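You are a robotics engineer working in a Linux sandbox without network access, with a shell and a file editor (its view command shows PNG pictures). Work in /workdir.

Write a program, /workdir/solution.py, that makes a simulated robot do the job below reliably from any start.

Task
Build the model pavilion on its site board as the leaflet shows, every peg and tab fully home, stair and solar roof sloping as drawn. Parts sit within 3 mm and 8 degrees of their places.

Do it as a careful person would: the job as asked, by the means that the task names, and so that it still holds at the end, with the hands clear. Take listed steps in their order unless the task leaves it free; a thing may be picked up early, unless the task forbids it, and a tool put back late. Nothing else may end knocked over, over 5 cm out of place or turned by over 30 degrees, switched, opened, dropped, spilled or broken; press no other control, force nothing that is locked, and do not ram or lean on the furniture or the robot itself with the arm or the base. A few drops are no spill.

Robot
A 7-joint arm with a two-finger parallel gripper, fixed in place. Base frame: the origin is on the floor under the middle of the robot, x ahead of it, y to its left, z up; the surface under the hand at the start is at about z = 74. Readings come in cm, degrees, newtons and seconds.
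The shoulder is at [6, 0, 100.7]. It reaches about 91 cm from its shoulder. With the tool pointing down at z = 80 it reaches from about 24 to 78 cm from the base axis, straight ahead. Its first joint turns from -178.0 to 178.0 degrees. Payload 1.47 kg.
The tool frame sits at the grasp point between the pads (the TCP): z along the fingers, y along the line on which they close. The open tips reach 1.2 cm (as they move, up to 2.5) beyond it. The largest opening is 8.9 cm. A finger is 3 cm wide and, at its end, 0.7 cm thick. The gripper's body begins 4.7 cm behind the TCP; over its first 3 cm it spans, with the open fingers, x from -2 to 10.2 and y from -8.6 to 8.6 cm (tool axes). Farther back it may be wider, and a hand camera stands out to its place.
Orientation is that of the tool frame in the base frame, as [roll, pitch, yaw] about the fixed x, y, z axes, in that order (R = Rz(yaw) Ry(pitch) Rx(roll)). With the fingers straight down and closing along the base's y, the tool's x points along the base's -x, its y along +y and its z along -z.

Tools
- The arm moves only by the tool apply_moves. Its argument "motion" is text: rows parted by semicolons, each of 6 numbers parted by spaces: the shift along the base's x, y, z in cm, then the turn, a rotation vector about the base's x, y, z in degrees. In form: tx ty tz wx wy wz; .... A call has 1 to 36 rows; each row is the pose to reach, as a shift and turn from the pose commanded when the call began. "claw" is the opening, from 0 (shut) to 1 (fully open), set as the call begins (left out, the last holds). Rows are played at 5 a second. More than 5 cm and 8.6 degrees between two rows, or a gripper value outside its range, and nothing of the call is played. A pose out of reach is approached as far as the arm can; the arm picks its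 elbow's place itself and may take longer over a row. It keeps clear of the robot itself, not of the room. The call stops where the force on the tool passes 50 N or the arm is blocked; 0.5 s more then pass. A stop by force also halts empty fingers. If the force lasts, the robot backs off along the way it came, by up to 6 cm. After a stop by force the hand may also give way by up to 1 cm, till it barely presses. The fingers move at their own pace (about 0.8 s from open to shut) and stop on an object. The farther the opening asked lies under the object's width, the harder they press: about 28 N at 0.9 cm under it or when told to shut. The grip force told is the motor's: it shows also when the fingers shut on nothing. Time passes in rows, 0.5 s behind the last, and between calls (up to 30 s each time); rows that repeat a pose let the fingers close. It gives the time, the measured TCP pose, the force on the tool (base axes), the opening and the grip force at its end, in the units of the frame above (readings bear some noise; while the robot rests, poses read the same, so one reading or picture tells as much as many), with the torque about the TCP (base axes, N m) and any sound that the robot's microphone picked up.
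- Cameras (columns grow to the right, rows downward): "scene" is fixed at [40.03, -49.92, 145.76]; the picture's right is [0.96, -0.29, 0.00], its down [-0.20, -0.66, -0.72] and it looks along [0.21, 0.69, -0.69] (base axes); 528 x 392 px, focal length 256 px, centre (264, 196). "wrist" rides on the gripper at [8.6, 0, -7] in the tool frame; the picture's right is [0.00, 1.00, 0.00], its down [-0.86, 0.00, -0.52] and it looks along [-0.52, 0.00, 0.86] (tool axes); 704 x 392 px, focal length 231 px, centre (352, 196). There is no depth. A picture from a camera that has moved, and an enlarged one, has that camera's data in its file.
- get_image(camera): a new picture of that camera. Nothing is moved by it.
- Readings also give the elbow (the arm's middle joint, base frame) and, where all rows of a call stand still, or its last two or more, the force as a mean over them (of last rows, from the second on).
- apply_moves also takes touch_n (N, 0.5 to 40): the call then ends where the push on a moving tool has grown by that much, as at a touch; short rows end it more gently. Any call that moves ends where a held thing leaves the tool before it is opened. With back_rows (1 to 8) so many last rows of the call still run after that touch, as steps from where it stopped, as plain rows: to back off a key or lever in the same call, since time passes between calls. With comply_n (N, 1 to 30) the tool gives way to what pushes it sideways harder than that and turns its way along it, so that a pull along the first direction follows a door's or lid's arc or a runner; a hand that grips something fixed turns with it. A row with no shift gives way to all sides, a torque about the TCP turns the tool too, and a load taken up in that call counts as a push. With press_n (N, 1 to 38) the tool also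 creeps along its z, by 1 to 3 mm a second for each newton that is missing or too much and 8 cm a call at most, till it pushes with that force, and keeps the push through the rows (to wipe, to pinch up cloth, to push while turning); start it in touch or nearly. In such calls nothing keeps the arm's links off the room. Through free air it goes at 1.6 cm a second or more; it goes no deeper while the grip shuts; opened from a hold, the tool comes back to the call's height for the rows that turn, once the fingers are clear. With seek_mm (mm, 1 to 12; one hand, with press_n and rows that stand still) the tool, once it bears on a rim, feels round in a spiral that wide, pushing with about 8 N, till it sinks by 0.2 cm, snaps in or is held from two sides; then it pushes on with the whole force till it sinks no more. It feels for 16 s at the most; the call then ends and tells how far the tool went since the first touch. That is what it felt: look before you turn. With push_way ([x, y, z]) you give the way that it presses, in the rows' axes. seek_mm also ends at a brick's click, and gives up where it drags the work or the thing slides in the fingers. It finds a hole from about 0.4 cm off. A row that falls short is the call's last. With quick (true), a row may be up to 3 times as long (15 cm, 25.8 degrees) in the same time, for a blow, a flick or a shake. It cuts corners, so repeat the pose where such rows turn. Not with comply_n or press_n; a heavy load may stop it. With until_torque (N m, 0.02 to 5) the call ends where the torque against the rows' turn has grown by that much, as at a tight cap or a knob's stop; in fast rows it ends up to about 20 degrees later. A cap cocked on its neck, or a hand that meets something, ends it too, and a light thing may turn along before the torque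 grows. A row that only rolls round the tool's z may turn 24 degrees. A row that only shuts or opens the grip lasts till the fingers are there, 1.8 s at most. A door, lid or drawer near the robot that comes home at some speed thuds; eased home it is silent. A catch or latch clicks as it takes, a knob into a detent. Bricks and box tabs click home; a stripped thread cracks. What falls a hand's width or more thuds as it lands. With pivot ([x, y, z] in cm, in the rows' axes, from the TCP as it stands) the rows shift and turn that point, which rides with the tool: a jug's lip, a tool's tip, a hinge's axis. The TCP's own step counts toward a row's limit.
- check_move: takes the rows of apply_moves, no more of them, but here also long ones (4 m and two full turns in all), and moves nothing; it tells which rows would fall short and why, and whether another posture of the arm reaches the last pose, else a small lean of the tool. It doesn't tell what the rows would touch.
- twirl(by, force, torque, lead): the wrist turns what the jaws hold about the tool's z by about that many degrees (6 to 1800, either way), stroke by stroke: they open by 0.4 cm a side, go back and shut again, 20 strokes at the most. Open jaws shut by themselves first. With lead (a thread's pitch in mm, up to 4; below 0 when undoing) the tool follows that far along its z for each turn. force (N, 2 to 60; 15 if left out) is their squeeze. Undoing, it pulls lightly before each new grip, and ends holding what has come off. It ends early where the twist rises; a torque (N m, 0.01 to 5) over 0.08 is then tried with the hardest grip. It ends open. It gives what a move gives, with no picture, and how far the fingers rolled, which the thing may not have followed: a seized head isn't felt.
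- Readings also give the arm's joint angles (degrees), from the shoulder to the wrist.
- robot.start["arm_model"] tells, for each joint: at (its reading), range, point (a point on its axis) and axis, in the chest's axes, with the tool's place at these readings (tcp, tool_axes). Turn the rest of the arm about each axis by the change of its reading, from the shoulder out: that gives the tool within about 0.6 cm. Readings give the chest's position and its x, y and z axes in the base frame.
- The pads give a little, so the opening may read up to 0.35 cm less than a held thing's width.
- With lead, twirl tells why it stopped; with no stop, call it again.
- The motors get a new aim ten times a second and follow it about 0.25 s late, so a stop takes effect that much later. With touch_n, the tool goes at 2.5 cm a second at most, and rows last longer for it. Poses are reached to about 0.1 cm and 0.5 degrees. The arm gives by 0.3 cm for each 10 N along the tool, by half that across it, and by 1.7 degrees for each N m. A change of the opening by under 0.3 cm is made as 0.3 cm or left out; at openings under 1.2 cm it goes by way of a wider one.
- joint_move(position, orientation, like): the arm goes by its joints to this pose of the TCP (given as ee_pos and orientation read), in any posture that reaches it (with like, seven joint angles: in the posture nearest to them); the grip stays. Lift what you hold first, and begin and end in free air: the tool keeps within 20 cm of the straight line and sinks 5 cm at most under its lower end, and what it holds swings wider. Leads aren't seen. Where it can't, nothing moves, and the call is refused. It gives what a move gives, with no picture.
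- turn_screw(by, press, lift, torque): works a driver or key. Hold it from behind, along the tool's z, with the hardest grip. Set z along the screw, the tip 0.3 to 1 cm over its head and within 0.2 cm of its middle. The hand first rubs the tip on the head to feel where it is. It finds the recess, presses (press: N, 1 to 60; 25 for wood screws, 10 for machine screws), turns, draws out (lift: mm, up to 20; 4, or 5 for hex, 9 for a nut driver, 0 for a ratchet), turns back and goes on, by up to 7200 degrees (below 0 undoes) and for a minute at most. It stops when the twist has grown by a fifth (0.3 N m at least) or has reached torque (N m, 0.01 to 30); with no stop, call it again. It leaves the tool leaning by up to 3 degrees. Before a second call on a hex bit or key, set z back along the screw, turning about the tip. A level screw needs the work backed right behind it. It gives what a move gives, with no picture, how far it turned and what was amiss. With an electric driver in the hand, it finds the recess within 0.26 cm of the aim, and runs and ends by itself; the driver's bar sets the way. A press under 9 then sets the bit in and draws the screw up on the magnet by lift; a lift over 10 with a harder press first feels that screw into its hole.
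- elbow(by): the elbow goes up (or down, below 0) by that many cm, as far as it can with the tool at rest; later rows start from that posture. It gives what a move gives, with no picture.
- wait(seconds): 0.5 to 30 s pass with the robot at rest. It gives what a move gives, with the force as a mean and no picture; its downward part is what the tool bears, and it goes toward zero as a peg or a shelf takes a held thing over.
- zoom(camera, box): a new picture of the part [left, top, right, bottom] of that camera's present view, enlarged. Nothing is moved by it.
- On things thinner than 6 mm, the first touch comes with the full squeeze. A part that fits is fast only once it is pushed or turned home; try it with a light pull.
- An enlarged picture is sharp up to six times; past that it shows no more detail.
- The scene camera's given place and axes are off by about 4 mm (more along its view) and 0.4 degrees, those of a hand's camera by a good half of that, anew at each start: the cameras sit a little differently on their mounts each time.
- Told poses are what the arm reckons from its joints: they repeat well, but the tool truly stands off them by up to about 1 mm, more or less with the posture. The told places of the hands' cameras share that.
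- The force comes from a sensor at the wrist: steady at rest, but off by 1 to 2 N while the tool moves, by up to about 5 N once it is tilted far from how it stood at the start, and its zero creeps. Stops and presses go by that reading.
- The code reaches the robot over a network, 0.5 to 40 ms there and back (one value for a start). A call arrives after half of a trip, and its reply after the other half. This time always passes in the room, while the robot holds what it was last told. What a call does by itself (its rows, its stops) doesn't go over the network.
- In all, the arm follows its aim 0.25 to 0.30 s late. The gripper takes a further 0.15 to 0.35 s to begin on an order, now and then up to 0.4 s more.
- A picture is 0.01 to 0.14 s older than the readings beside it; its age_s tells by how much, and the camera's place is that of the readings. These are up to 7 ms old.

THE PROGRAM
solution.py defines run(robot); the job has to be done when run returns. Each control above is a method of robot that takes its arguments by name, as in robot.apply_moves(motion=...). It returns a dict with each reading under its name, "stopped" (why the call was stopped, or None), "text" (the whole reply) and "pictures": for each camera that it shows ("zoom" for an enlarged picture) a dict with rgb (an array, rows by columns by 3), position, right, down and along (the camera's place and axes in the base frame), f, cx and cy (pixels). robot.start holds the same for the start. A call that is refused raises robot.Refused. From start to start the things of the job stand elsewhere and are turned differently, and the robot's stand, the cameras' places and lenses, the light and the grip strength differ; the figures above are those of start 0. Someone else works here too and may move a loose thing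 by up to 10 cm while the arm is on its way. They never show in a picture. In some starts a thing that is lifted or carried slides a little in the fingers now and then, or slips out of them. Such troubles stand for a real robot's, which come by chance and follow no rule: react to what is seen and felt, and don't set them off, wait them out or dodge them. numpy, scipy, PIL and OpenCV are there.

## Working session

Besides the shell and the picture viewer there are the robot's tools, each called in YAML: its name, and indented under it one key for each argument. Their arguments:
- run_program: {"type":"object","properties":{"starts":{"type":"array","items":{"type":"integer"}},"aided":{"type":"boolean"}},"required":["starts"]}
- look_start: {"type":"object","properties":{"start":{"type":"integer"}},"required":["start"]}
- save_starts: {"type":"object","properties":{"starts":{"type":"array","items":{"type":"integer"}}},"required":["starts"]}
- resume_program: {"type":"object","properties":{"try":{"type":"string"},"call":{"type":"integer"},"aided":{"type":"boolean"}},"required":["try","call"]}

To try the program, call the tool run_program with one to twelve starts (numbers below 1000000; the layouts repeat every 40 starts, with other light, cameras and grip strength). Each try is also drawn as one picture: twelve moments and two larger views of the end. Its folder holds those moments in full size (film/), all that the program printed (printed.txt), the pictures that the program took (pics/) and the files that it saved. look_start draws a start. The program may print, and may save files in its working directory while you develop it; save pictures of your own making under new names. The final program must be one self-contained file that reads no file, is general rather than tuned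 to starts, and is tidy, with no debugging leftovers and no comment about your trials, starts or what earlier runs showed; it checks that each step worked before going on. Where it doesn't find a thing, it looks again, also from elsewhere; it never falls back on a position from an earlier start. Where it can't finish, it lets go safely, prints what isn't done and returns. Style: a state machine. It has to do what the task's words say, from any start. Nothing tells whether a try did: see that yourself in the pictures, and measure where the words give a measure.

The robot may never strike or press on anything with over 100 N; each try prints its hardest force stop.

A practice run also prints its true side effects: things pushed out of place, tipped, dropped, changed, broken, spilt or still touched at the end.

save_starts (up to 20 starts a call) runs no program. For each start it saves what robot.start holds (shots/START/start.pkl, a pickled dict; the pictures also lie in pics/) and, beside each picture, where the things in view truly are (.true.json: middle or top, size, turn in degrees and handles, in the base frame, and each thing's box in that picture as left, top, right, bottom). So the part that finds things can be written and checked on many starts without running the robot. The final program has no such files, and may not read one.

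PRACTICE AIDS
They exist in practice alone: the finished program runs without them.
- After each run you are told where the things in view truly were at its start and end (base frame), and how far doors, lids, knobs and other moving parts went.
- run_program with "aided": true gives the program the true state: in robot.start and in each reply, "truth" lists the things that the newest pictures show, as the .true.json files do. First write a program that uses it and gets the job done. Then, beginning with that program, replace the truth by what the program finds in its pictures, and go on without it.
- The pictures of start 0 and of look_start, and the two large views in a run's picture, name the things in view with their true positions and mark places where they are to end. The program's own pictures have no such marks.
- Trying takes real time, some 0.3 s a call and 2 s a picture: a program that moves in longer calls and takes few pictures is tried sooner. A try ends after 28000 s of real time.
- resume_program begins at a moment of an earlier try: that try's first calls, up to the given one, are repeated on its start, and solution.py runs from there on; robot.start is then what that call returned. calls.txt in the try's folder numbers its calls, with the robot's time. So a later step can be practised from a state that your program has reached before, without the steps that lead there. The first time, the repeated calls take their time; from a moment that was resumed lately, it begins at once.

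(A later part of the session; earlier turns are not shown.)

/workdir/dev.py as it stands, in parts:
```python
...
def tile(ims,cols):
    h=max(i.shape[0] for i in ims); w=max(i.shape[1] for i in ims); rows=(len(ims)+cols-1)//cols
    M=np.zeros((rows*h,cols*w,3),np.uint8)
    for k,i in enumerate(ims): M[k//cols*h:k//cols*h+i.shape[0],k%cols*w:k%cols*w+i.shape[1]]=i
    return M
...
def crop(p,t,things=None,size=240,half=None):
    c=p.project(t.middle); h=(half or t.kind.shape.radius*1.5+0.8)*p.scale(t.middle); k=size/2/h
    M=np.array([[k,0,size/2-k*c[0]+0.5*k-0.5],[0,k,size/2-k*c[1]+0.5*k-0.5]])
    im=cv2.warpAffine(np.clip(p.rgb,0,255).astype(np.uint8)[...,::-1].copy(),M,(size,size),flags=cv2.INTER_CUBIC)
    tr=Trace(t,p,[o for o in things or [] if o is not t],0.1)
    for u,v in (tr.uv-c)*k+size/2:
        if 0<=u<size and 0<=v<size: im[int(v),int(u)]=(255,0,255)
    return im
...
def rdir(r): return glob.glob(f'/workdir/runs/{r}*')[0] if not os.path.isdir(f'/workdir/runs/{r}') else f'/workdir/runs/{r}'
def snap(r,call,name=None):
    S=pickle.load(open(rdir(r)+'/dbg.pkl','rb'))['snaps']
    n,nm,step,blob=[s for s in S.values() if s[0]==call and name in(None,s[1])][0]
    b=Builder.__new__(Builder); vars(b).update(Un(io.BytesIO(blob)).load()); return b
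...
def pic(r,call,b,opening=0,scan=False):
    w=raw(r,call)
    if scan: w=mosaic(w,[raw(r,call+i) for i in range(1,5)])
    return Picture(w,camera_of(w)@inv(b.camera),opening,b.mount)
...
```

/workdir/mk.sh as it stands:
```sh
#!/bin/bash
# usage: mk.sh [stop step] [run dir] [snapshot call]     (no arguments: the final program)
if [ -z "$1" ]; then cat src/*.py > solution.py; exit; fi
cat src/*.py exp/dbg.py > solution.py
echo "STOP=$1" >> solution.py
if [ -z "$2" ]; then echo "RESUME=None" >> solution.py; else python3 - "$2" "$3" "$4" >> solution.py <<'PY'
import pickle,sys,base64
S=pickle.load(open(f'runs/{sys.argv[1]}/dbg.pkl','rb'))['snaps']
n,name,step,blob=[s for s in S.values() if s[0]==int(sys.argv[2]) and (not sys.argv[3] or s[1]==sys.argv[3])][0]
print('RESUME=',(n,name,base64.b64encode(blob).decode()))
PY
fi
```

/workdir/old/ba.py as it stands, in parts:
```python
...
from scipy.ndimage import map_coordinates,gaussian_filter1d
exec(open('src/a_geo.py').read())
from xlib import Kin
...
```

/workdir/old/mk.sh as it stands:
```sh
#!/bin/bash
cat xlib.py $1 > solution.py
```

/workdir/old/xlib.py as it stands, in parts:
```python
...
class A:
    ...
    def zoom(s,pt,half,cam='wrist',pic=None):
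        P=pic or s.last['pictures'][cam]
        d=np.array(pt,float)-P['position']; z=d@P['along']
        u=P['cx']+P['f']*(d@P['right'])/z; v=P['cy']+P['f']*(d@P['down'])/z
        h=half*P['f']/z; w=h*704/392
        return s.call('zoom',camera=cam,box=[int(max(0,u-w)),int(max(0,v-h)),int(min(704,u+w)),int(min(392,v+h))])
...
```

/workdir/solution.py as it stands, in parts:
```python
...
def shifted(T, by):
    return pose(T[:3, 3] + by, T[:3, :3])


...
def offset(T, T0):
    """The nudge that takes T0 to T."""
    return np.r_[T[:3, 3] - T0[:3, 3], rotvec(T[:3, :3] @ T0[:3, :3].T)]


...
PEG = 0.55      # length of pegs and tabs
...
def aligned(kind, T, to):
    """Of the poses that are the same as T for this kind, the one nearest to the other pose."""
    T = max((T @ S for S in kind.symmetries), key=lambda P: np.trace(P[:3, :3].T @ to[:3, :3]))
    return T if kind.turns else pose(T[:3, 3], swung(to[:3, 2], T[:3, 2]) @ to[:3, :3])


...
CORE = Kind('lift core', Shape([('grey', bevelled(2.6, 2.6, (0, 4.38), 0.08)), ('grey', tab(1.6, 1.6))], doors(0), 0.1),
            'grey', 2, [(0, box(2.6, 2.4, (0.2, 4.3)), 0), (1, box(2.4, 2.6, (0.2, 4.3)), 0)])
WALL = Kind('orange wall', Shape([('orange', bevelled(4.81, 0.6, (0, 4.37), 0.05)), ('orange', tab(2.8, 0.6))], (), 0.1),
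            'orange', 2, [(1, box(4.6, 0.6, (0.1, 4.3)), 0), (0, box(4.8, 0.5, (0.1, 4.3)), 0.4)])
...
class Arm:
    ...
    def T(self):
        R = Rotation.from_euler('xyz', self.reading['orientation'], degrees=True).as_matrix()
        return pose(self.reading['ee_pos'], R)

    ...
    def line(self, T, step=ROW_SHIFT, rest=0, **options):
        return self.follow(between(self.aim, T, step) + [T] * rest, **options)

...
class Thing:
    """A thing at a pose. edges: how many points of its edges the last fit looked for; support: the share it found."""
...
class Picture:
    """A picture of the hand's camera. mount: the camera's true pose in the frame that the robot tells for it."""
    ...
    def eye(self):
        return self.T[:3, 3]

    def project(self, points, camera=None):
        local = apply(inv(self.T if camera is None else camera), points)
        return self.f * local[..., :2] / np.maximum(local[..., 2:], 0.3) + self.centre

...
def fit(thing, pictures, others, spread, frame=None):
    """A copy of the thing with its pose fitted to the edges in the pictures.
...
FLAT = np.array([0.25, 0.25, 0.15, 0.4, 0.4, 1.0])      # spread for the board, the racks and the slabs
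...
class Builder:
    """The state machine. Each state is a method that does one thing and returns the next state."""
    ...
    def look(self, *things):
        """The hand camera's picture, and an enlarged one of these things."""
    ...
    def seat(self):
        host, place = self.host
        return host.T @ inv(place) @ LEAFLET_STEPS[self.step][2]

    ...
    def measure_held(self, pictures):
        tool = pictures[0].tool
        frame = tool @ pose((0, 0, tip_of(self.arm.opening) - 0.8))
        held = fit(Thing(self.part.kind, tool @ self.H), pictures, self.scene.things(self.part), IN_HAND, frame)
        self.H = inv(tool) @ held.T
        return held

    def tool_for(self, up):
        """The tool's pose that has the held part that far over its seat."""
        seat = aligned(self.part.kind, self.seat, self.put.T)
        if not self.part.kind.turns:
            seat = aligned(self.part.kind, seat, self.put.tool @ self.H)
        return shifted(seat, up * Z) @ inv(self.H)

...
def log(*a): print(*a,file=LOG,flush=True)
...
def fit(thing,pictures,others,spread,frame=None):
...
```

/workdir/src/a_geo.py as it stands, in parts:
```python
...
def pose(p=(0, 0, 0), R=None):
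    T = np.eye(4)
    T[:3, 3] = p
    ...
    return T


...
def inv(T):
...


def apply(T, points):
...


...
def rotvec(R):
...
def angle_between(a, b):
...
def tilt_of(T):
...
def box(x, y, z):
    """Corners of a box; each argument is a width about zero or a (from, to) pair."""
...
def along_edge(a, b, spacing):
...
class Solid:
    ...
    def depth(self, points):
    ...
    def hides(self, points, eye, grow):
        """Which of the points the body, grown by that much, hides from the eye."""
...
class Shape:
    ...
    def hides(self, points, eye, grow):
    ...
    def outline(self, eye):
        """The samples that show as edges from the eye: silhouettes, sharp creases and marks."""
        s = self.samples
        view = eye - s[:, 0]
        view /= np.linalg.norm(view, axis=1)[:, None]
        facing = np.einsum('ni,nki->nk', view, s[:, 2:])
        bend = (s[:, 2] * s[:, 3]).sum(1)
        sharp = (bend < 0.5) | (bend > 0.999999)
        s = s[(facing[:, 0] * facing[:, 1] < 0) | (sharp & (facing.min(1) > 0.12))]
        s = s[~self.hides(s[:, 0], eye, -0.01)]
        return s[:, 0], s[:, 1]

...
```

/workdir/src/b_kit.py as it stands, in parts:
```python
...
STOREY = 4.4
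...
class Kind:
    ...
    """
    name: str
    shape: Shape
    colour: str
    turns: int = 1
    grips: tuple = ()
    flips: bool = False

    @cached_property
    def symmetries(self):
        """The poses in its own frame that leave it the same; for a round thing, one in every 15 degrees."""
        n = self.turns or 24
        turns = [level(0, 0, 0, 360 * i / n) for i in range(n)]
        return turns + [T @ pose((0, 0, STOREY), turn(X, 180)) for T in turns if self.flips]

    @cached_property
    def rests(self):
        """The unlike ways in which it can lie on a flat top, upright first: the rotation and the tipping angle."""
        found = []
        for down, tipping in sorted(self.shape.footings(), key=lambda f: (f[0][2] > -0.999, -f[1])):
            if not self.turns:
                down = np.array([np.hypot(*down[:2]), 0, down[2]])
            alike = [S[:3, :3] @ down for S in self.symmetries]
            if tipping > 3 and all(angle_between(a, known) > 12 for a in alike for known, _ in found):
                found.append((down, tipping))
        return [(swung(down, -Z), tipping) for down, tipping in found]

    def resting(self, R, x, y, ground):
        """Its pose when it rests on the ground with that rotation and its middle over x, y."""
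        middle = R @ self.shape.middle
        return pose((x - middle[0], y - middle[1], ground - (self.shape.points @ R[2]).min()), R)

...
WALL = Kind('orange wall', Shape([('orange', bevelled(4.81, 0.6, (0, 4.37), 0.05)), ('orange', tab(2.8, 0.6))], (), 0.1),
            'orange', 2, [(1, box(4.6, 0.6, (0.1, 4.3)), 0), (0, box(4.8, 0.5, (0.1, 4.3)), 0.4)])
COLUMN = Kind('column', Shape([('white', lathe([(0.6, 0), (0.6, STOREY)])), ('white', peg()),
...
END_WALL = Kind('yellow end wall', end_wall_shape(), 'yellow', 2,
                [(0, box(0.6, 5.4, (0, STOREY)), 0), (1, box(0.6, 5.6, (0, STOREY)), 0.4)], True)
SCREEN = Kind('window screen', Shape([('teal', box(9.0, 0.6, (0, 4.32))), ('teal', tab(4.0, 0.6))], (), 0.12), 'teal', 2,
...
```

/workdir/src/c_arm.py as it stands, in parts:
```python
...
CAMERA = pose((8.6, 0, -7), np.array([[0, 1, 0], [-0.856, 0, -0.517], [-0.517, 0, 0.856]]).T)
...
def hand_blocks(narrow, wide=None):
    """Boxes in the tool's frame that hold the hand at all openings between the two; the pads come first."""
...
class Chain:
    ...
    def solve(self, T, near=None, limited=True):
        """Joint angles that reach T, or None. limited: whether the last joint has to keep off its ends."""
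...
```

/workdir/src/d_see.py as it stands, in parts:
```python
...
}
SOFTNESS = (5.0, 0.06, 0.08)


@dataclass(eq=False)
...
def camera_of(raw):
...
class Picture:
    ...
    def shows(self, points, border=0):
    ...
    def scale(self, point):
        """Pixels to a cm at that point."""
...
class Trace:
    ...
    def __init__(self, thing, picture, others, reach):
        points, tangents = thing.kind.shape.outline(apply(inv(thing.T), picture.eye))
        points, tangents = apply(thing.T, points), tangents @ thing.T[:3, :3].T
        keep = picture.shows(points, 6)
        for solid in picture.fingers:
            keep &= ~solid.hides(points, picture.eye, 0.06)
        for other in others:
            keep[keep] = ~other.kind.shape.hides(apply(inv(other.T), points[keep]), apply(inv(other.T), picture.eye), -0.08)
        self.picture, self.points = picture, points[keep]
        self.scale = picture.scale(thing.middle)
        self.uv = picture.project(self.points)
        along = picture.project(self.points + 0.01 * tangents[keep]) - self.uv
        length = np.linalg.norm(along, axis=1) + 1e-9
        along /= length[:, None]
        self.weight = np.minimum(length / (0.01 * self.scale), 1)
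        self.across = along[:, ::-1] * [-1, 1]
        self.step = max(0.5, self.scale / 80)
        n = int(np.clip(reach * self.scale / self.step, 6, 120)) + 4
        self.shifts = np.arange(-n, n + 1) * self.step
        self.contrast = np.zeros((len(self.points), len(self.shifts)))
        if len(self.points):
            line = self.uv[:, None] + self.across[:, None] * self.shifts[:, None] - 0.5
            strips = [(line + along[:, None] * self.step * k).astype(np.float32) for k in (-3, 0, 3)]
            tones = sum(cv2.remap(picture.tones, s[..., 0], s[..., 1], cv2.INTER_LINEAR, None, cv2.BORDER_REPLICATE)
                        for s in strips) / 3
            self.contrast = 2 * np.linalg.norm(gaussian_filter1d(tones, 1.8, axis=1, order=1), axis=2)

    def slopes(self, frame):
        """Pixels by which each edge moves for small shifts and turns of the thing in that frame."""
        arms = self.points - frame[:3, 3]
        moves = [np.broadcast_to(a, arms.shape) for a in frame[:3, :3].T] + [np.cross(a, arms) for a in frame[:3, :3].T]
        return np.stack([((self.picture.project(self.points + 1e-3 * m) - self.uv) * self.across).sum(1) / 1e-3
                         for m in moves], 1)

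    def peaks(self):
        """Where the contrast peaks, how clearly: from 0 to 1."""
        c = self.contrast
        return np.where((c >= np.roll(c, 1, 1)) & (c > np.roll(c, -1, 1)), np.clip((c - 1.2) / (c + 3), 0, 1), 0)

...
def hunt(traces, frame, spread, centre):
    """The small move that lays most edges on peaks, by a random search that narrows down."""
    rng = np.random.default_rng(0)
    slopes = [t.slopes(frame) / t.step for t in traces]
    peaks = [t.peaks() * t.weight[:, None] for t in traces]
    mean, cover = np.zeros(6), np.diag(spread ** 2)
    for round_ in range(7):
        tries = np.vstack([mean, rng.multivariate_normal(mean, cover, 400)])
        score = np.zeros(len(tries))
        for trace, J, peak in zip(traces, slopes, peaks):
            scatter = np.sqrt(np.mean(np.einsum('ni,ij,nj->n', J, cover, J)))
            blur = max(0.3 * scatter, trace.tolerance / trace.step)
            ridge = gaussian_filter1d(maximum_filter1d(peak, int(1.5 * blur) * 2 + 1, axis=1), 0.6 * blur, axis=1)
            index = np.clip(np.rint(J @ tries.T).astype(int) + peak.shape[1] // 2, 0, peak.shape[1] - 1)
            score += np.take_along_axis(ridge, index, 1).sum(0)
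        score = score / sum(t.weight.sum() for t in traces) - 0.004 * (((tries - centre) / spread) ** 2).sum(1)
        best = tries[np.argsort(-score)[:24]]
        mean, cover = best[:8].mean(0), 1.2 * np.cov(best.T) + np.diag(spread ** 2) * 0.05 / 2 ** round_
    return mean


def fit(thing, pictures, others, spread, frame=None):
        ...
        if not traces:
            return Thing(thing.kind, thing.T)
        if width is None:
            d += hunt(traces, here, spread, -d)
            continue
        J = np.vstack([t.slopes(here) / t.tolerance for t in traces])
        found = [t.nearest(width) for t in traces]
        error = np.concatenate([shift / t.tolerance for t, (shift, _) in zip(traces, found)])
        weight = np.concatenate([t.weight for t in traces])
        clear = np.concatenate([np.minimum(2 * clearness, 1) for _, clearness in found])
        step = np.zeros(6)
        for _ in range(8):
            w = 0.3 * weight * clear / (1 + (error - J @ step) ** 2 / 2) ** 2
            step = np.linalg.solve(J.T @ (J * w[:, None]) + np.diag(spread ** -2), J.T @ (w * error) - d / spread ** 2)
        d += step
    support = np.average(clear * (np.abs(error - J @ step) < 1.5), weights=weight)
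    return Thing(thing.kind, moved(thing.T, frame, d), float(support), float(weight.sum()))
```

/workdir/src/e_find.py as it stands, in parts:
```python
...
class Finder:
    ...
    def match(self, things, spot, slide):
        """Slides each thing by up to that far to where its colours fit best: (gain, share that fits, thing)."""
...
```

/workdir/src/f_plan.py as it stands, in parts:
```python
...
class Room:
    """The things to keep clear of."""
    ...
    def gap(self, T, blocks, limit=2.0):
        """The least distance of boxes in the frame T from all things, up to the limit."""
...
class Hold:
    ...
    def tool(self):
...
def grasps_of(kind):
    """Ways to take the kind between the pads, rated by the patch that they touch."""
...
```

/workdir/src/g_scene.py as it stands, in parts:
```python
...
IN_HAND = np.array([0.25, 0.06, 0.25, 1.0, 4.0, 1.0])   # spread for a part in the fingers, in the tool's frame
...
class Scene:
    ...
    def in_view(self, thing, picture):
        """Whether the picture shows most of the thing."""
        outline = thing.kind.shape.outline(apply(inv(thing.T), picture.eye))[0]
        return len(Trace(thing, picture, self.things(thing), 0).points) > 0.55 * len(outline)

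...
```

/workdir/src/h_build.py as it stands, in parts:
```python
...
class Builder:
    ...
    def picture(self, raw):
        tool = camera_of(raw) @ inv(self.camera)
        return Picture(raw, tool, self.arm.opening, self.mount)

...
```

View /workdir/tmp/a.png

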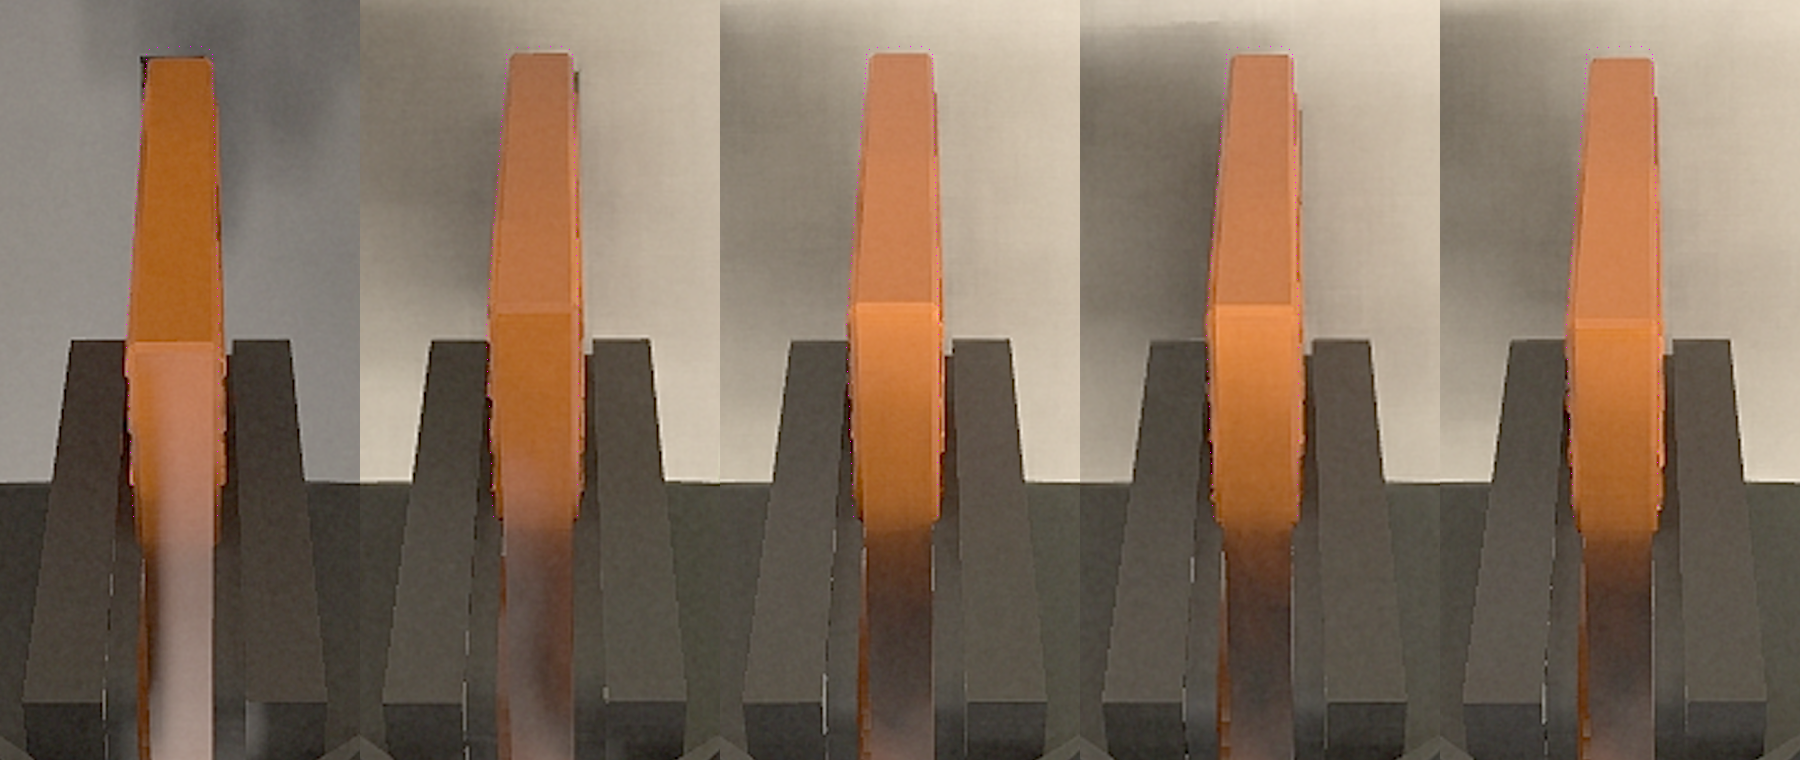

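```bash
cd /workdir && python3 - <<'EOF'
import json,numpy as np
for s in range(20):
    j=json.load(open(f'shots/{s}/pics/000_scene.json')); t=[x for x in json.load(open(f'shots/{s}/pics/000_scene.true.json'))['things'] if 'board' in x['name']]
    p=np.array(j['position']); c=np.array(t[0]['centre']) if t else None
    d=p-c
    print(s,p,j['f'],'board',c,t[0]['yaw'],t[0]['box'],'dist %.0f elev %.0f az %.0f'%(np.linalg.norm(d),np.degrees(np.arctan2(d[2],np.hypot(*d[:2]))),np.degrees(np.arctan2(d[1],d[0]))))
EOF
cat > exp/x1.py <<'EOF'

def align(self):
    raw=self.robot.start['pictures'].get('scene') or self.robot.get_image(camera='scene')['pictures']['scene']
    p=Picture(raw,self.arm.T,0.6,np.eye(4)); c=p.project(self.seat[:3,3]+2*Z)
    for k in (6,9):
        w,h=528/k,392/k
        self.robot.zoom(camera='scene',box=[int(c[0]-w/2),int(c[1]-h/2),int(c[0]+w/2),int(c[1]+h/2)])
    self.look(Thing(WALL,self.arm.T@self.H))
    return None
Builder.align=align
EOF
./mk.sh 19 015_start1 144 align && cat exp/x1.py >> solution.py
```

```text
0 [ 40.03 -49.92 145.76] 256.1 board [49.2 36.6 74.9] -45.0 [190, 160, 267, 206] dist 112 elev 39 az -96
1 [  5.06  49.96 145.74] 272.3 board [38.5  2.3 74.9] -3.0 [292, 175, 391, 259] dist 92 elev 51 az 125
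2 [ 40.04  64.96 145.73] 189.7 board [51.  31.  74.9] -52.0 [273, 170, 324, 232] dist 79 elev 63 az 108
3 [  5.08  64.93 129.78] 216.0 board [52.2  2.2 74.9] 3.0 [272, 190, 349, 238] dist 96 elev 35 az 127
4 [ 22.    64.96 129.73] 176.9 board [34.6 34.4 74.9] 133.0 [196, 127, 284, 211] dist 64 elev 59 az 112
5 [ 39.97  64.95 145.74] 239.0 board [52.9 36.1 74.9] -48.0 [120, 215, 232, 306] dist 78 elev 66 az 114
6 [  5.05  64.95 129.75] 206.2 board [54.2 32.7 74.9] -49.0 [195, 147, 257, 201] dist 80 elev 43 az 147
7 [  5.02  49.92 129.76] 229.4 board [45.2 -3.7 74.9] 1.0 [156, 165, 247, 215] dist 87 elev 39 az 127
8 [ 40.    49.96 129.72] 176.9 board [35.3 28.9 74.9] -30.0 [215, 154, 308, 227] dist 59 elev 69 az 77
9 [  5.05 -64.92 129.76] 213.0 board [45.2 -4.4 74.9] 91.0 [231, 173, 304, 222] dist 91 elev 37 az -124
10 [  5.2   49.86 129.61] 198.3 board [ 47.  -15.   74.9] -90.0 [291, 152, 363, 197] dist 95 elev 35 az 123
11 [  5.1  -64.97 129.77] 207.2 board [43.6 -7.9 74.9] -91.0 [100, 209, 197, 266] dist 88 elev 39 az -124
12 [  5.06 -49.93 129.76] 246.7 board [47.8 -3.5 74.9] -83.0 [217, 169, 313, 235] dist 84 elev 41 az -133
13 [ 22.04  49.97 129.73] 176.9 board [43.6 26.5 74.9] -45.0 [249, 152, 312, 226] dist 63 elev 60 az 133
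14 [ 22.02  64.94 145.73] 190.8 board [37.2 33.4 74.9] -45.0 [227, 165, 294, 236] dist 79 elev 64 az 116
15 [ 22.02 -64.89 145.79] 225.6 board [43.9 38.6 74.9] 46.0 [241, 218, 296, 254] dist 127 elev 34 az -102
16 [ 22.06  49.92 129.76] 239.7 board [ 37.5 -12.3  74.9] 17.0 [299, 189, 389, 251] dist 84 elev 41 az 104
17 [  5.05 -64.91 129.78] 200.7 board [44.   6.4 74.9] -83.0 [223, 188, 288, 228] dist 98 elev 34 az -119
18 [ 21.99  49.97 145.72] 229.9 board [29.7 35.9 74.9] 119.0 [172, 179, 278, 281] dist 73 elev 77 az 119
19 [ 39.95  64.96 145.74] 206.1 board [49.  29.5 74.9] -140.0 [128, 219, 209, 304] dist 80 elev 63 az 104
```

resume_program:
  try: "015_start1"
  call: 144

```text
start 1: the program ran to its end; ended at 170 s after 5 calls; force stops 0; side effects: pv wall1 is still touched; picture: runs/016_start1/film.png
truly, at the start (base frame, cm): model site board middle [38.5, 2.3, 74.9], turned -3.0 degrees; grey lift core middle [57.6, -8.0, 76.5], turned -46.0 degrees; white column middle [27.5, 36.0, 77.2], turned -90.0 degrees; white column middle [27.5, 31.0, 77.2], turned -90.0 degrees; white column middle [27.5, 26.0, 77.2], turned -90.0 degrees; white column middle [27.5, 21.0, 77.2], turned -90.0 degrees; orange wall middle [33.0, 35.0, 76.9], turned -90.0 degrees; yellow end wall middle [33.3, -21.5, 77.2], turned -91.0 degrees; teal window screen middle [27.5, -25.0, 76.9], turned -91.0 degrees; round tree middle [32.8, 51.6, 76.8], turned -72.0 degrees; orange wall middle [33.0, 27.8, 76.9], turned -90.0 degrees; yellow end wall middle [33.2, -26.0, 77.2], turned -91.0 degrees; teal window screen middle [23.5, -24.9, 76.9], turned -91.0 degrees; round tree middle [33.3, 44.9, 76.8], turned -82.0 degrees; pointed tree middle [48.7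, 20.4, 77.5], turned -106.0 degrees; red stair middle [45.7, -38.8, 76.8], turned -160.0 degrees
truly, at the end (base frame, cm): model site board middle [38.3, 2.3, 74.9], turned -3.0 degrees; grey lift core middle [35.8, 3.9, 77.7], turned -3.0 degrees; white column middle [27.5, 36.0, 77.2], turned -90.0 degrees; white column middle [27.5, 31.0, 77.2], turned -90.0 degrees; white column middle [27.5, 26.0, 77.2], turned -90.0 degrees; white column middle [27.5, 21.0, 77.2], turned -90.0 degrees; orange wall middle [37.8, 7.8, 77.7], turned 177.0 degrees; yellow end wall middle [33.3, -21.5, 77.2], turned -91.0 degrees; teal window screen middle [27.5, -25.0, 76.9], turned -91.0 degrees; round tree middle [32.8, 51.6, 76.8], turned -72.0 degrees; orange wall middle [33.7, 0.0, 78.8], turned 178.0 degrees; yellow end wall middle [33.2, -26.0, 77.2], turned -91.0 degrees; teal window screen middle [23.5, -24.9, 76.9], turned -91.0 degrees; round tree middle [33.3, 44.9, 76.8], turned -82.0 degrees; pointed tree middle [48.7, 20.4, 77.5], turned -106.0 degrees; white upper floor middle [56.2, 32.7, 76.5], turned 41.0 degrees
steps 2 real 51 s {}
```

```bash
cd /workdir && ls runs/016_start1/pics; python3 - <<'EOF'
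import cv2,glob,numpy as np
F=sorted(glob.glob('runs/016_start1/pics/*zoom.png'))
I=[cv2.imread(f) for f in F]; print([i.shape for i in I])
cv2.imwrite('tmp/a.png',np.hstack([cv2.resize(i,None,fx=1.7,fy=1.7,interpolation=cv2.INTER_CUBIC) for i in I[:2]]))
print(open(F[0][:-3]+'json').read())
EOF
```

```text
166_scene.json
166_scene.png
167_zoom.json
167_zoom.png
168_zoom.json
168_zoom.png
169_wrist.json
169_wrist.png
170_zoom.json
170_zoom.png
[(392, 528, 3), (392, 528, 3), (392, 704, 3)]
{"position": [5.06, 49.96, 145.74], "right": [-0.5217, -0.8531, 0.0], "down": [-0.6534, 0.3996, -0.643], "along": [0.5485, -0.3354, -0.7659], "f": 1617.1, "cx": -258.7, "cy": 106.9, "age_s": 0.083}
```

View /workdir/tmp/a.png

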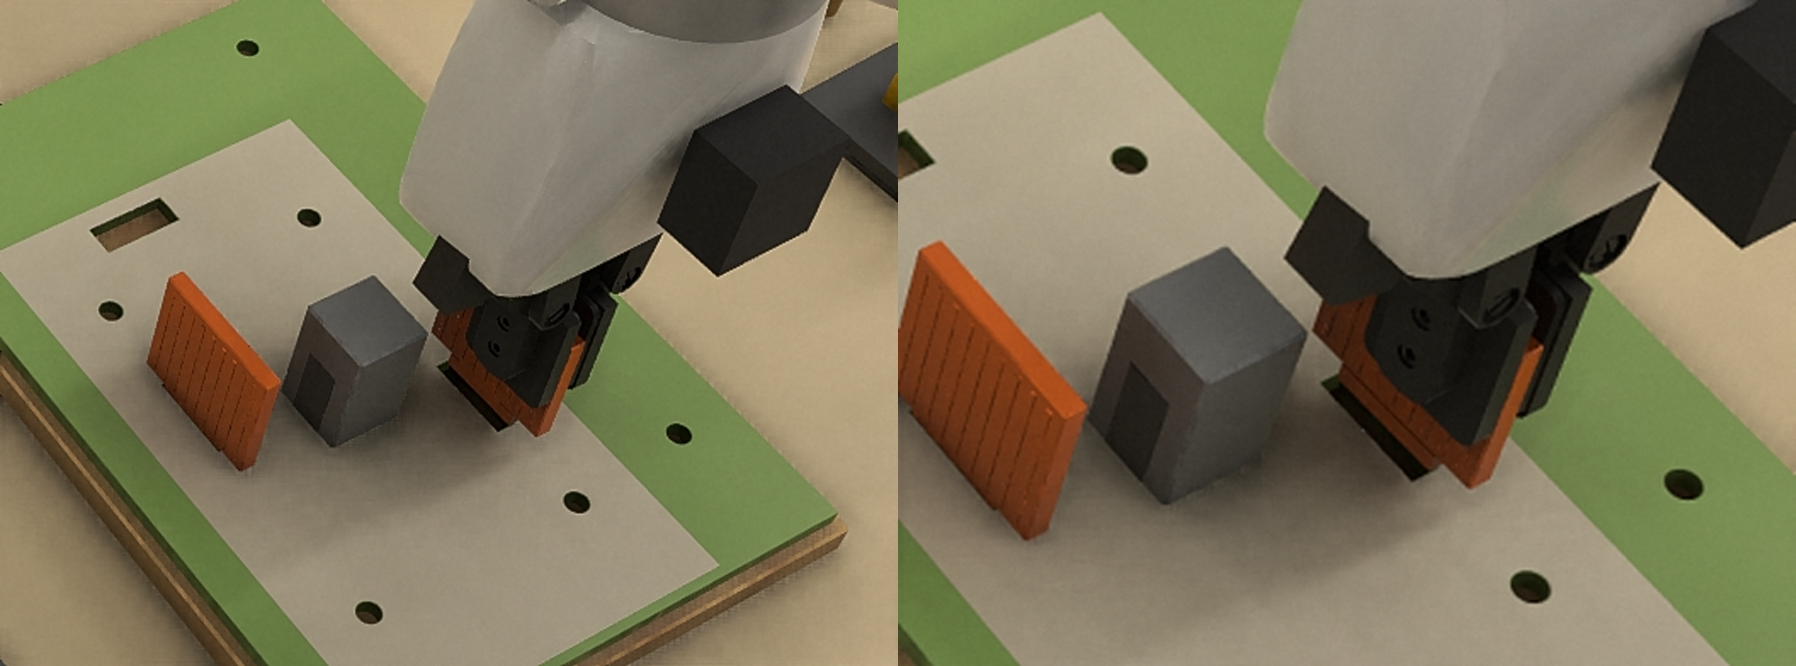

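```bash
cd /workdir && cat > exp/x1.py <<'EOF'

def insert(self):
    arm=self.arm
    def peg():
        d=offset(arm.T@self.H,aligned(CORE,self.seat,arm.T@self.H)); return d[:3]+[0.13,0,0]
    for F in (7,14):
      for off in ((0.08,0),(-0.08,0),(0,0.08),(0.14,0),(-0.14,0),(0,0.14),(0,-0.14),(0.1,0.1),(-0.2,0),(0,0.2)):
        T=shifted(self.tool_for(PEG+0.2),np.r_[off,0]-[0.13,0,0])
        arm.line(T,0.3); a=peg()
        st=arm.line(shifted(T,-1.5*Z),0.1,touch_n=F)
        e=peg(); f=arm.force
        arm.line(shifted(arm.aim,Z*(T[2,3]+0.6-arm.aim[2,3])),0.3,rest=1)
        p=self.look(); B=fit(self.scene.board,p,[Thing(CORE,arm.T@self.H)],FLAT).T; mv=(B-self.scene.board.T)[:3,3]; self.scene.board.T=B
        log('  ==',F,off,'hover',a,'end',e,f,'board moved',mv)
    p=self.look(self.part); self.measure_held(p)
    return None
Builder.insert=insert
EOF
./mk.sh 1 010_start1 102 insert && cat exp/x1.py >> solution.py
```

```text
(no output)
```

resume_program:
  try: "010_start1"
  call: 102

```text
start 1: the program ran to its end; ended at 211 s after 82 calls; force stops 0; side effects: pv core is still touched; picture: runs/017_start1/film.png
truly, at the start (base frame, cm): model site board middle [38.5, 2.3, 74.9], turned -3.0 degrees; grey lift core middle [57.6, -8.0, 76.5], turned -46.0 degrees; white column middle [27.5, 36.0, 77.2], turned -90.0 degrees; white column middle [27.5, 31.0, 77.2], turned -90.0 degrees; white column middle [27.5, 26.0, 77.2], turned -90.0 degrees; white column middle [27.5, 21.0, 77.2], turned -90.0 degrees; orange wall middle [33.0, 35.0, 76.9], turned -90.0 degrees; yellow end wall middle [33.3, -21.5, 77.2], turned -91.0 degrees; teal window screen middle [27.5, -25.0, 76.9], turned -91.0 degrees; round tree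 middle [32.8, 51.6, 76.8], turned -72.0 degrees; orange wall middle [33.0, 27.8, 76.9], turned -90.0 degrees; yellow end wall middle [33.2, -26.0, 77.2], turned -91.0 degrees; teal window screen middle [23.5, -24.9, 76.9], turned -91.0 degrees; round tree middle [33.3, 44.9, 76.8], turned -82.0 degrees; pointed tree middle [48.7, 20.4, 77.5], turned -106.0 degrees; red stair middle [45.7, -38.8, 76.8], turned -160.0 degrees
truly, at the end (base frame, cm): model site board middle [38.2, 2.4, 74.9], turned -3.0 degrees; grey lift core middle [35.7, 4.2, 79.2], turned -3.0 degrees; white column middle [27.5, 36.0, 77.2], turned -90.0 degrees; white column middle [27.5, 31.0, 77.2], turned -90.0 degrees; white column middle [27.5, 26.0, 77.2], turned -90.0 degrees; white column middle [27.5, 21.0, 77.2], turned -90.0 degrees; orange wall middle [33.0, 35.0, 76.9], turned -90.0 degrees; yellow end wall middle [33.3, -21.5, 77.2], turned -91.0 degrees; teal window screen middle [27.5, -25.0, 76.9], turned -91.0 degrees; round tree middle [32.8, 51.6, 76.8], turned -72.0 degrees; orange wall middle [33.0, 27.8, 76.9], turned -90.0 degrees; yellow end wall middle [33.2, -26.0, 77.2], turned -91.0 degrees; teal window screen middle [23.5, -24.9, 76.9], turned -91.0 degrees; round tree middle [33.3, 44.9, 76.8], turned -82.0 degrees; pointed tree middle [48.7, 20.4, 77.5], turned -106.0 degrees; white upper floor middle [56.2, 32.7, 76.5], turned 41.0 degrees
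steps 0 real 94 s {}
```

```bash
cd /workdir && cut -c1-420 runs/017_start1/log.txt | grep '==\|measure'
```

```text
  == 7 (0.08, 0) hover [0.08 0.02 0.71] end [0.05 0.05 0.42] [-0.3 -0.1  0.6] board moved [-0.    0.02 -0.01]
  == 7 (-0.08, 0) hover [-0.07 -0.    0.74] end [-0.   -0.   -0.02] [0.2 0.2 0.3] board moved [ 0.   -0.03  0.02]
  == 7 (0, 0.08) hover [-0.07  0.03  0.76] end [-0.08  0.04 -0.09] [ 0.1 -0.6  0.3] board moved [-0.01  0.02 -0.03]
  == 7 (0.14, 0) hover [0.11 0.05 0.78] end [0.19 0.06 0.46] [0.1 0.2 0. ] board moved [-0.02  0.    0.01]
  == 7 (-0.14, 0) hover [-0.15 -0.04  0.73] end [-0.05 -0.02 -0.06] [1.2 0.2 0.2] board moved [-0.12  0.01  0.03]
  == 7 (0, 0.14) hover [-0.1   0.15  0.72] end [-0.04  0.16  0.44] [0. 0. 0.] board moved [-0.02 -0.02 -0.03]
  == 7 (0, -0.14) hover [-0.07 -0.17  0.72] end [-0.05 -0.15  0.49] [0.  0.4 0. ] board moved [0.03 0.   0.01]
  == 7 (0.1, 0.1) hover [0.06 0.13 0.68] end [0.14 0.13 0.46] [-0.1 -0.1 -0.6] board moved [-0.02  0.02 -0.01]
  == 7 (-0.2, 0) hover [-0.21  0.01  0.78] end [-0.22  0.02  0.47] [0.  0.  0.6] board moved [ 0.   -0.    0.01]
  == 7 (0, 0.2) hover [0.03 0.15 0.72] end [0.04 0.17 0.46] [0.2 0.  0. ] board moved [-0.01 -0.03 -0.01]
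  == 14 (0.08, 0) hover [0.04 0.03 0.77] end [ 0.03  0.02 -0.08] [-0.1  0.4  0.9] board moved [0.02 0.01 0.01]
  == 14 (-0.08, 0) hover [-0.12 -0.03  0.73] end [ 0.01  0.01 -0.1 ] [-0.1  0.1  0.2] board moved [-0.03  0.02 -0.  ]
  == 14 (0, 0.08) hover [-0.01  0.12  0.78] end [-0.04  0.04 -0.1 ] [0.  0.2 0.5] board moved [-0.04 -0.01 -0.02]
  == 14 (0.14, 0) hover [ 0.1  -0.03  0.7 ] end [0.24 0.06 0.48] [ 0.   0.1 -0.3] board moved [0.   0.03 0.  ]
  == 14 (-0.14, 0) hover [-0.25 -0.03  0.7 ] end [-0.15  0.    0.45] [ 0.2 -0.2 -0.2] board moved [0.   0.   0.02]
  == 14 (0, 0.14) hover [-0.05  0.09  0.77] end [-0.01  0.08 -0.12] [ 0.1 -0.2  0.2] board moved [-0.04  0.07 -0.01]
  == 14 (0, -0.14) hover [-0.02 -0.12  0.71] end [ 0.04 -0.05  0.38] [ 0.6  0.5 -0.4] board moved [-0.02  0.01  0.  ]
  == 14 (0.1, 0.1) hover [-0.05  0.03  0.76] end [ 0.02  0.02 -0.1 ] [-0.4  0.  -0.2] board moved [ 0.    0.02 -0.  ]
  == 14 (-0.2, 0) hover [-0.23  0.03  0.76] end [-0.17  0.07  0.43] [-0.1 -0.3  0. ] board moved [-0.02 -0.01 -0.01]
  == 14 (0, 0.2) hover [0.   0.18 0.73] end [0.04 0.21 0.46] [ 0.6  0.  -0.1] board moved [ 0.01  0.01 -0.01]
  fit[measure_held] #184 lift core: d=[-0.    0.01 -0.11] r=[-0.16  0.14  0.04] sup=0.98 n=125 at [35.83  4.18 77.21] tilt 0.6
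  == seated lift core [-0.12  0.14  1.49] [-0.26 -0.37 -0.12] in tool [-0.11 -0.12 -1.5 ] -> None
```

```bash
cd /workdir && cat > tmp/t7.py <<'EOF'
exec(open('dev.py').read())
import re
for run,off in (('010',True),('015',False)):
    last=None; n=0
    C={int(l.split()[0]):l.split()[3] for l in open(rdir(run)+'/calls.txt')}
    for l in open(rdir(run)+'/log.txt'):
        m=re.match(r'\s+#(\d+) .*p=(\[.*?\]) o=(\[.*?\]).* w=(\S+)',l)
        if m:
            c=int(m[1]); c-= off and c>44
            if C.get(c+1)=='get_image':
                T=pose(eval(m[2]),Rotation.from_euler('xyz',eval(m[3]),degrees=True).as_matrix())
                r=raw(run,c+1); K=inv(T)@camera_of(r); print(run,c,m[2],m[3],m[4],K[:3,3],np.degrees(rotvec(CAMERA[:3,:3].T@K[:3,:3])))
for s in range(6):
    st=pickle.load(open(f'shots/{s}/start.pkl','rb')); T=pose(st['ee_pos'],Rotation.from_euler('xyz',st['orientation'],degrees=True).as_matrix())
    print(s,(inv(T)@camera_of(st['pictures']['wrist']))[:3,3],st['orientation'])
EOF
python3 tmp/t7.py
```

```text
010 3 [55.75, 7.27, 110.71] [-180.0, -27.8, 8.4] 0.0 [ 8.638  0.006 -7.044] [ 0.111 -0.024  0.038]
010 10 [48.94, -26.32, 110.72] [-180.0, -27.9, -31.9] 0.0 [ 8.626 -0.059 -7.031] [ 0.049 -0.046  0.03 ]
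010 17 [56.18, 3.63, 110.69] [180.0, -28.0, 4.3] 0.0 [ 8.634 -0.025 -7.007] [0.015 0.041 0.089]
010 24 [43.47, 33.7, 110.64] [-179.9, -28.0, 41.9] 0.0 [ 8.617  0.03  -7.016] [-0.003  0.048  0.103]
010 31 [25.08, 26.12, 110.73] [180.0, -27.8, 54.0] 0.0 [ 8.606  0.044 -7.005] [0.025 0.054 0.091]
010 38 [36.32, 2.06, 110.71] [180.0, -28.0, 4.0] 0.0 [ 8.628 -0.019 -7.021] [ 0.006 -0.019 -0.032]
010 45 [47.73, -28.26, 110.71] [-180.0, -27.9, -33.7] 0.0 [ 8.596 -0.026 -7.024] [ 0.055 -0.04  -0.007]
010 53 [37.76, -0.68, 89.6] [179.7, -4.8, -105.8] 0.0 [ 8.545 -0.054 -7.06 ] [-0.063 -0.11   0.015]
010 60 [43.07, -2.19, 88.54] [179.8, 8.0, -46.0] 0.0 [ 8.586 -0.063 -7.044] [ 0.012 -0.013 -0.003]
010 67 [36.52, 2.19, 89.72] [179.8, -25.0, 4.2] 0.0 [ 8.612 -0.012 -7.051] [ 0.065 -0.043  0.003]
010 74 [42.39, 7.58, 88.51] [179.7, 8.2, 54.0] 0.0 [ 8.601  0.042 -7.069] [0.066 0.034 0.007]
010 81 [37.38, 5.28, 89.57] [179.9, -5.0, 114.2] 0.0 [ 8.539  0.04  -7.053] [0.001 0.08  0.031]
010 88 [57.77, -7.99, 85.36] [-179.9, 0.3, -45.6] 3.88 [ 8.59  -0.046 -7.045] [ 0.016 -0.03   0.02 ]
010 95 [57.71, -7.99, 80.91] [179.6, 0.1, -46.1] 2.6 [ 8.615 -0.018 -7.015] [-0.01  -0.081 -0.003]
010 99 [36.22, 3.89, 81.54] [179.3, -0.5, -3.1] 2.6 [ 8.609 -0.016 -7.066] [0.043 0.014 0.055]
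015 107 [35.91, 3.85, 85.11] [-179.9, -0.1, -3.1] 3.88 [ 8.605 -0.017 -7.065] [ 0.052 -0.079  0.014]
015 111 [33.1, 36.05, 85.79] [-179.9, 0.2, 89.8] 1.88 [ 8.586  0.068 -7.06 ] [0.046 0.041 0.046]
015 118 [33.14, 36.1, 81.28] [179.6, 0.4, 90.3] 0.6 [ 8.591  0.045 -7.06 ] [0.036 0.029 0.028]
015 122 [39.25, 7.71, 81.36] [179.8, 0.3, -2.9] 0.6 [ 8.614  0.017 -7.065] [ 0.087 -0.024  0.033]
015 129 [38.96, 7.62, 85.05] [-179.7, 0.2, -2.8] 1.88 [ 8.618  0.001 -7.06 ] [ 0.016 -0.05   0.044]
015 133 [33.08, 26.8, 85.84] [-180.0, 0.2, 89.6] 1.88 [ 8.586  0.08  -7.04 ] [ 0.038 -0.018  0.043]
015 140 [33.17, 26.9, 81.31] [179.7, 0.5, 89.6] 0.6 [ 8.589  0.047 -7.075] [-0.005  0.027  0.064]
015 144 [32.85, 0.02, 81.2] [-180.0, 2.3, -2.6] 0.6 [ 8.622 -0.014 -7.052] [ 0.086  0.009 -0.024]
015 147 [32.73, 0.07, 81.32] [-179.8, -4.7, -2.6] 0.6 [ 8.643 -0.029 -7.025] [ 0.024 -0.002 -0.   ]
015 150 [32.55, 0.07, 81.37] [179.4, -8.5, -2.5] 0.6 [ 8.61   0.008 -7.045] [ 0.08  -0.044 -0.003]
015 156 [31.32, -0.21, 80.66] [179.8, -8.6, -3.6] 0.6 [ 8.627 -0.025 -7.009] [0.034 0.036 0.015]
015 162 [31.04, -0.37, 81.11] [-179.3, -7.2, -3.9] 0.6 [ 8.631 -0.008 -7.024] [ 0.031 -0.002 -0.   ]
015 165 [31.14, -0.29, 81.22] [179.7, -9.0, -3.7] 0.6 [ 8.621  0.018 -7.038] [ 0.008 -0.075  0.041]
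015 168 [31.19, -0.3, 81.22] [179.8, -6.7, -3.7] 0.6 [ 8.625  0.025 -7.032] [ 0.042 -0.032  0.077]
015 175 [30.67, -0.33, 81.21] [179.1, -9.4, -4.1] 0.6 [ 8.621 -0.016 -7.017] [-0.013  0.004  0.052]
015 178 [31.06, -0.36, 81.22] [179.7, -6.8, -5.0] 0.6 [ 8.61  -0.016 -7.05 ] [ 0.055 -0.026 -0.021]
0 [ 8.63   0.003 -7.03 ] [-179.9, 0.0, -179.9]
1 [ 8.52   0.013 -7.05 ] [179.9, 0.0, 179.8]
2 [ 8.57  -0.055 -7.06 ] [-180.0, 0.0, 179.9]
3 [ 8.51 -0.03 -7.03] [180.0, 0.0, 180.0]
4 [ 8.57  0.04 -7.05] [180.0, 0.0, -180.0]
5 [ 8.55  0.06 -7.06] [-180.0, 0.0, -180.0]
```

```bash
cd /workdir && python3 - <<'EOF'
s=open('src/a_geo.py').read()
a=s.index('    @cached_property\n    def samples'); b=s.index('    @cached_property\n    def cloud')
s=s[:a]+'''    @cached_property
    def samples(self):
        """Points along all edges; the rows hold the point, its edge as a vector and the two face normals."""
        rows = []
        for solid in self.solids:
            own = np.array([(p, b - a, n1, n2) for a, b, n1, n2 in solid.edges() for p in along_edge(a, b, self.spacing)])
            for other in self.solids:
                if other is not solid:
                    own = own[other.depth(own[:, 0]) < -0.005]
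            rows += list(own)
        for _, outline, normal in self.marks:
            for a, b in zip(outline, np.roll(outline, -1, 0)):
                rows += [(p, b - a, normal, normal) for p in along_edge(a, b, min(self.spacing, 0.2))]
        return np.array(rows)

'''+s[b:]
s=s.replace('''        s = s[~self.hides(s[:, 0], eye, -0.01)]
        return s[:, 0], s[:, 1]''','''        return s[~self.hides(s[:, 0], eye, -0.01)]''')
open('src/a_geo.py','w').write(s)

s=open('src/d_see.py').read()
a=s.index('        points, tangents = thing.kind.shape.outline'); b=s.index('        self.step = max(0.5')
s=s[:a]+'''        samples = thing.kind.shape.outline(apply(inv(thing.T), picture.eye)) @ thing.T[:3, :3].T
        points = samples[:, 0] + thing.T[:3, 3]
        keep = picture.shows(points, 6)
        for solid in picture.fingers:
            keep &= ~solid.hides(points, picture.eye, 0.06)
        for other in others:
            keep[keep] = ~other.kind.shape.hides(apply(inv(other.T), points[keep]), apply(inv(other.T), picture.eye), -0.08)
        self.picture, self.points = picture, points[keep]
        self.outward = 0.7 * (samples[keep, 2] + samples[keep, 3])
        self.scale = picture.scale(thing.middle)
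        self.uv = picture.project(self.points)
        edges = np.linalg.norm(samples[keep, 1], axis=1)
        along = picture.project(self.points + 0.01 * samples[keep, 1] / edges[:, None]) - self.uv
        length = np.linalg.norm(along, axis=1) + 1e-9
        along /= length[:, None]
        self.weight = np.minimum(length / (0.01 * self.scale), 1)
        self.trust = self.weight * np.minimum(np.sqrt(8 * thing.kind.shape.spacing / edges), 1)   # a long edge errs as one
        self.across = along[:, ::-1] * [-1, 1]
'''+s[b:]
a=s.index('    def slopes(self'); b=s.index('    def peaks(self')
s=s[:a]+'''    def slopes(self, frame):
        """Pixels by which each edge moves for small shifts and turns of the thing in that frame, and as it swells."""
        arms = self.points - frame[:3, 3]
        moves = [np.broadcast_to(a, arms.shape) for a in frame[:3, :3].T] + [np.cross(a, arms) for a in frame[:3, :3].T]
        return np.stack([((self.picture.project(self.points + 1e-3 * m) - self.uv) * self.across).sum(1) / 1e-3
                         for m in moves + [self.outward]], 1)

'''+s[b:]
s=s.replace("slopes = [t.slopes(frame) / t.step for t in traces]","slopes = [t.slopes(frame)[:, :6] / t.step for t in traces]")
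s=s.replace("peaks = [t.peaks() * t.weight[:, None] for t in traces]","peaks = [t.peaks() * t.trust[:, None] for t in traces]")
s=s.replace("score / sum(t.weight.sum() for t in traces)","score / sum(t.trust.sum() for t in traces)")
a=s.index('        weight = np.concatenate([t.weight'); b=s.index('    support = np.average')
s=s[:a]+'''        trust = np.concatenate([t.trust for t in traces])
        clear = np.concatenate([np.minimum(2 * clearness, 1) for _, clearness in found])
        step, prior = np.zeros(7), np.r_[spread, SWELL] ** -2
        for _ in range(8):
            w = 0.5 * trust * clear / (1 + (error - J @ step) ** 2 / 2) ** 2
            step = np.linalg.solve(J.T @ (J * w[:, None]) + np.diag(prior), J.T @ (w * error) - np.r_[d, 0] * prior)
        d += step[:6]
    weight = np.concatenate([t.weight for t in traces])
'''+s[b:]
s=s.replace("SOFTNESS = (5.0, 0.06, 0.08)\n","SOFTNESS = (5.0, 0.06, 0.08)\nSWELL = 0.02    # by about this much a thing may look larger or smaller all round than its model\n")
open('src/d_see.py','w').write(s)

s=open('src/g_scene.py').read()
s=s.replace("picture.eye))[0]","picture.eye))")
open('src/g_scene.py','w').write(s)

s=open('src/b_kit.py').read()
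s=s.replace("[(1, box(4.6, 0.6, (0.1, 4.3)), 0), (0, box(4.8, 0.5, (0.1, 4.3)), 0.4)]","[(1, box(4.6, 0.6, (0.1, 4.3)), 0.8), (0, box(4.8, 0.5, (0.1, 4.3)), 0)]")
s=s.replace("[(0, box(0.6, 5.4, (0, STOREY)), 0), (1, box(0.6, 5.6, (0, STOREY)), 0.4)]","[(0, box(0.6, 5.4, (0, STOREY)), 0.8), (1, box(0.6, 5.6, (0, STOREY)), 0)]")
open('src/b_kit.py','w').write(s)

s=open('src/h_build.py').read()
s=s.replace('''        tool = camera_of(raw) @ inv(self.camera)
        return Picture(raw, tool, self.arm.opening, self.mount)''','''        return Picture(raw, self.arm.T, self.arm.opening, self.mount)''')
open('src/h_build.py','w').write(s)
EOF
cat > tmp/t6.py <<'EOF'
exec(open('dev.py').read())
b=snap('015',135,'pick')
H0=inv(b.take.tool)@b.take.T
ims=[]
for r,c in (('015',142),('015',146),('015',149),('015',152),('015',158),('015',164),('015',167),('015',170),('015',177),('015',180)):
    p=pic(r,c,b,0.6); w=pic(r,c-1,b,0.6)
    t=Thing(WALL,p.tool@H0); fr=p.tool@pose((0,0,1.7))
    f=fit(t,[w,p],[],IN_HAND*[1.3,1,1.3,1,1.3,1],fr); d=offset(inv(p.tool)@f.T,H0); print(c,d[:3],np.degrees(d[3:]),'%.2f'%f.support,f.middle,tilt_of(f.T))
    im=crop(p,f,None,900,4.4); im=(255*(im/255)**0.6).astype(np.uint8)
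    ims.append(im[:,360:540])
cv2.imwrite('tmp/a.png',tile(ims,10))
b=snap('015',109,'choose')
for g in sorted(grasps_of(WALL),key=lambda g:g.cost+(angle_between(g.G[:3,2],-Z)/30)**2)[:8]:
    print(g.G[:3,3],g.G[:3,2],g.width,g.cost,Room(-np.inf,[Thing(WALL,np.eye(4))]).gap(g.G,hand_blocks(g.width+0.4,g.width+1.3),0.2))
EOF
python3 tmp/t6.py
```

```text
142 [-0.17   0.004  0.085] [0.174 0.094 0.077] 0.98 [33.243 27.776 78.863] 0.4564559436148926
146 [-0.206  0.019  0.136] [-0.042 -2.801  0.093] 0.94 [33.755 -0.021 78.633] 4.991197156311547
149 [-0.286  0.003  0.278] [ 0.189 -3.274  0.18 ] 0.95 [33.9    0.053 78.719] 1.5051421294768919
152 [-0.289  0.004  0.263] [ 0.155 -3.897  0.197] 0.94 [33.888 -0.017 78.877] 4.718388825653477
158 [-0.279  0.013  0.206] [ 0.193 -5.061 -0.038] 0.95 [32.705 -0.302 78.201] 3.5901318363433865
164 [-0.283  0.     0.214] [ 0.348 -3.813  0.057] 0.96 [32.325 -0.422 78.623] 3.581459666310051
167 [-0.143  0.002 -0.036] [ 0.321 -2.965  0.032] 0.96 [32.553 -0.411 79.055] 6.061370514626141
170 [-0.197 -0.     0.163] [ 0.683 -1.82  -0.001] 0.96 [32.457 -0.423 78.784] 4.9630401419431225
177 [-0.28   0.028  0.151] [ 0.047 -4.249 -0.164] 0.94 [32.034 -0.474 78.835] 5.240548981042564
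180 [-0.179  0.016  0.14 ] [0.211 0.264 0.157] 0.95 [32.263 -0.474 78.819] 7.1416994249355366
[0.    0.    4.121] [ 0.  0. -1.] 4.8 0.6005425668051693 0.19500000000000028
[0.    0.    4.121] [ 0.  0. -1.] 4.8 0.6005425668051693 0.19500000000000028
[0.    0.    4.721] [ 0.  0. -1.] 4.8 0.7093729117157976 0.19500000000000028
[0.    0.    4.721] [ 0.  0. -1.] 4.8 0.7093729117157976 0.19500000000000028
[ 0.    -0.5    4.121] [ 0.  0. -1.] 4.8 0.7755425668051692 0.19500000000000028
[0.    0.5   4.121] [ 0.  0. -1.] 4.8 0.7755425668051692 0.19500000000000028
[0.    0.5   4.121] [ 0.  0. -1.] 4.8 0.7755425668051692 0.19500000000000028
[ 0.    -0.5    4.121] [ 0.  0. -1.] 4.8 0.7755425668051692 0.19500000000000028
```

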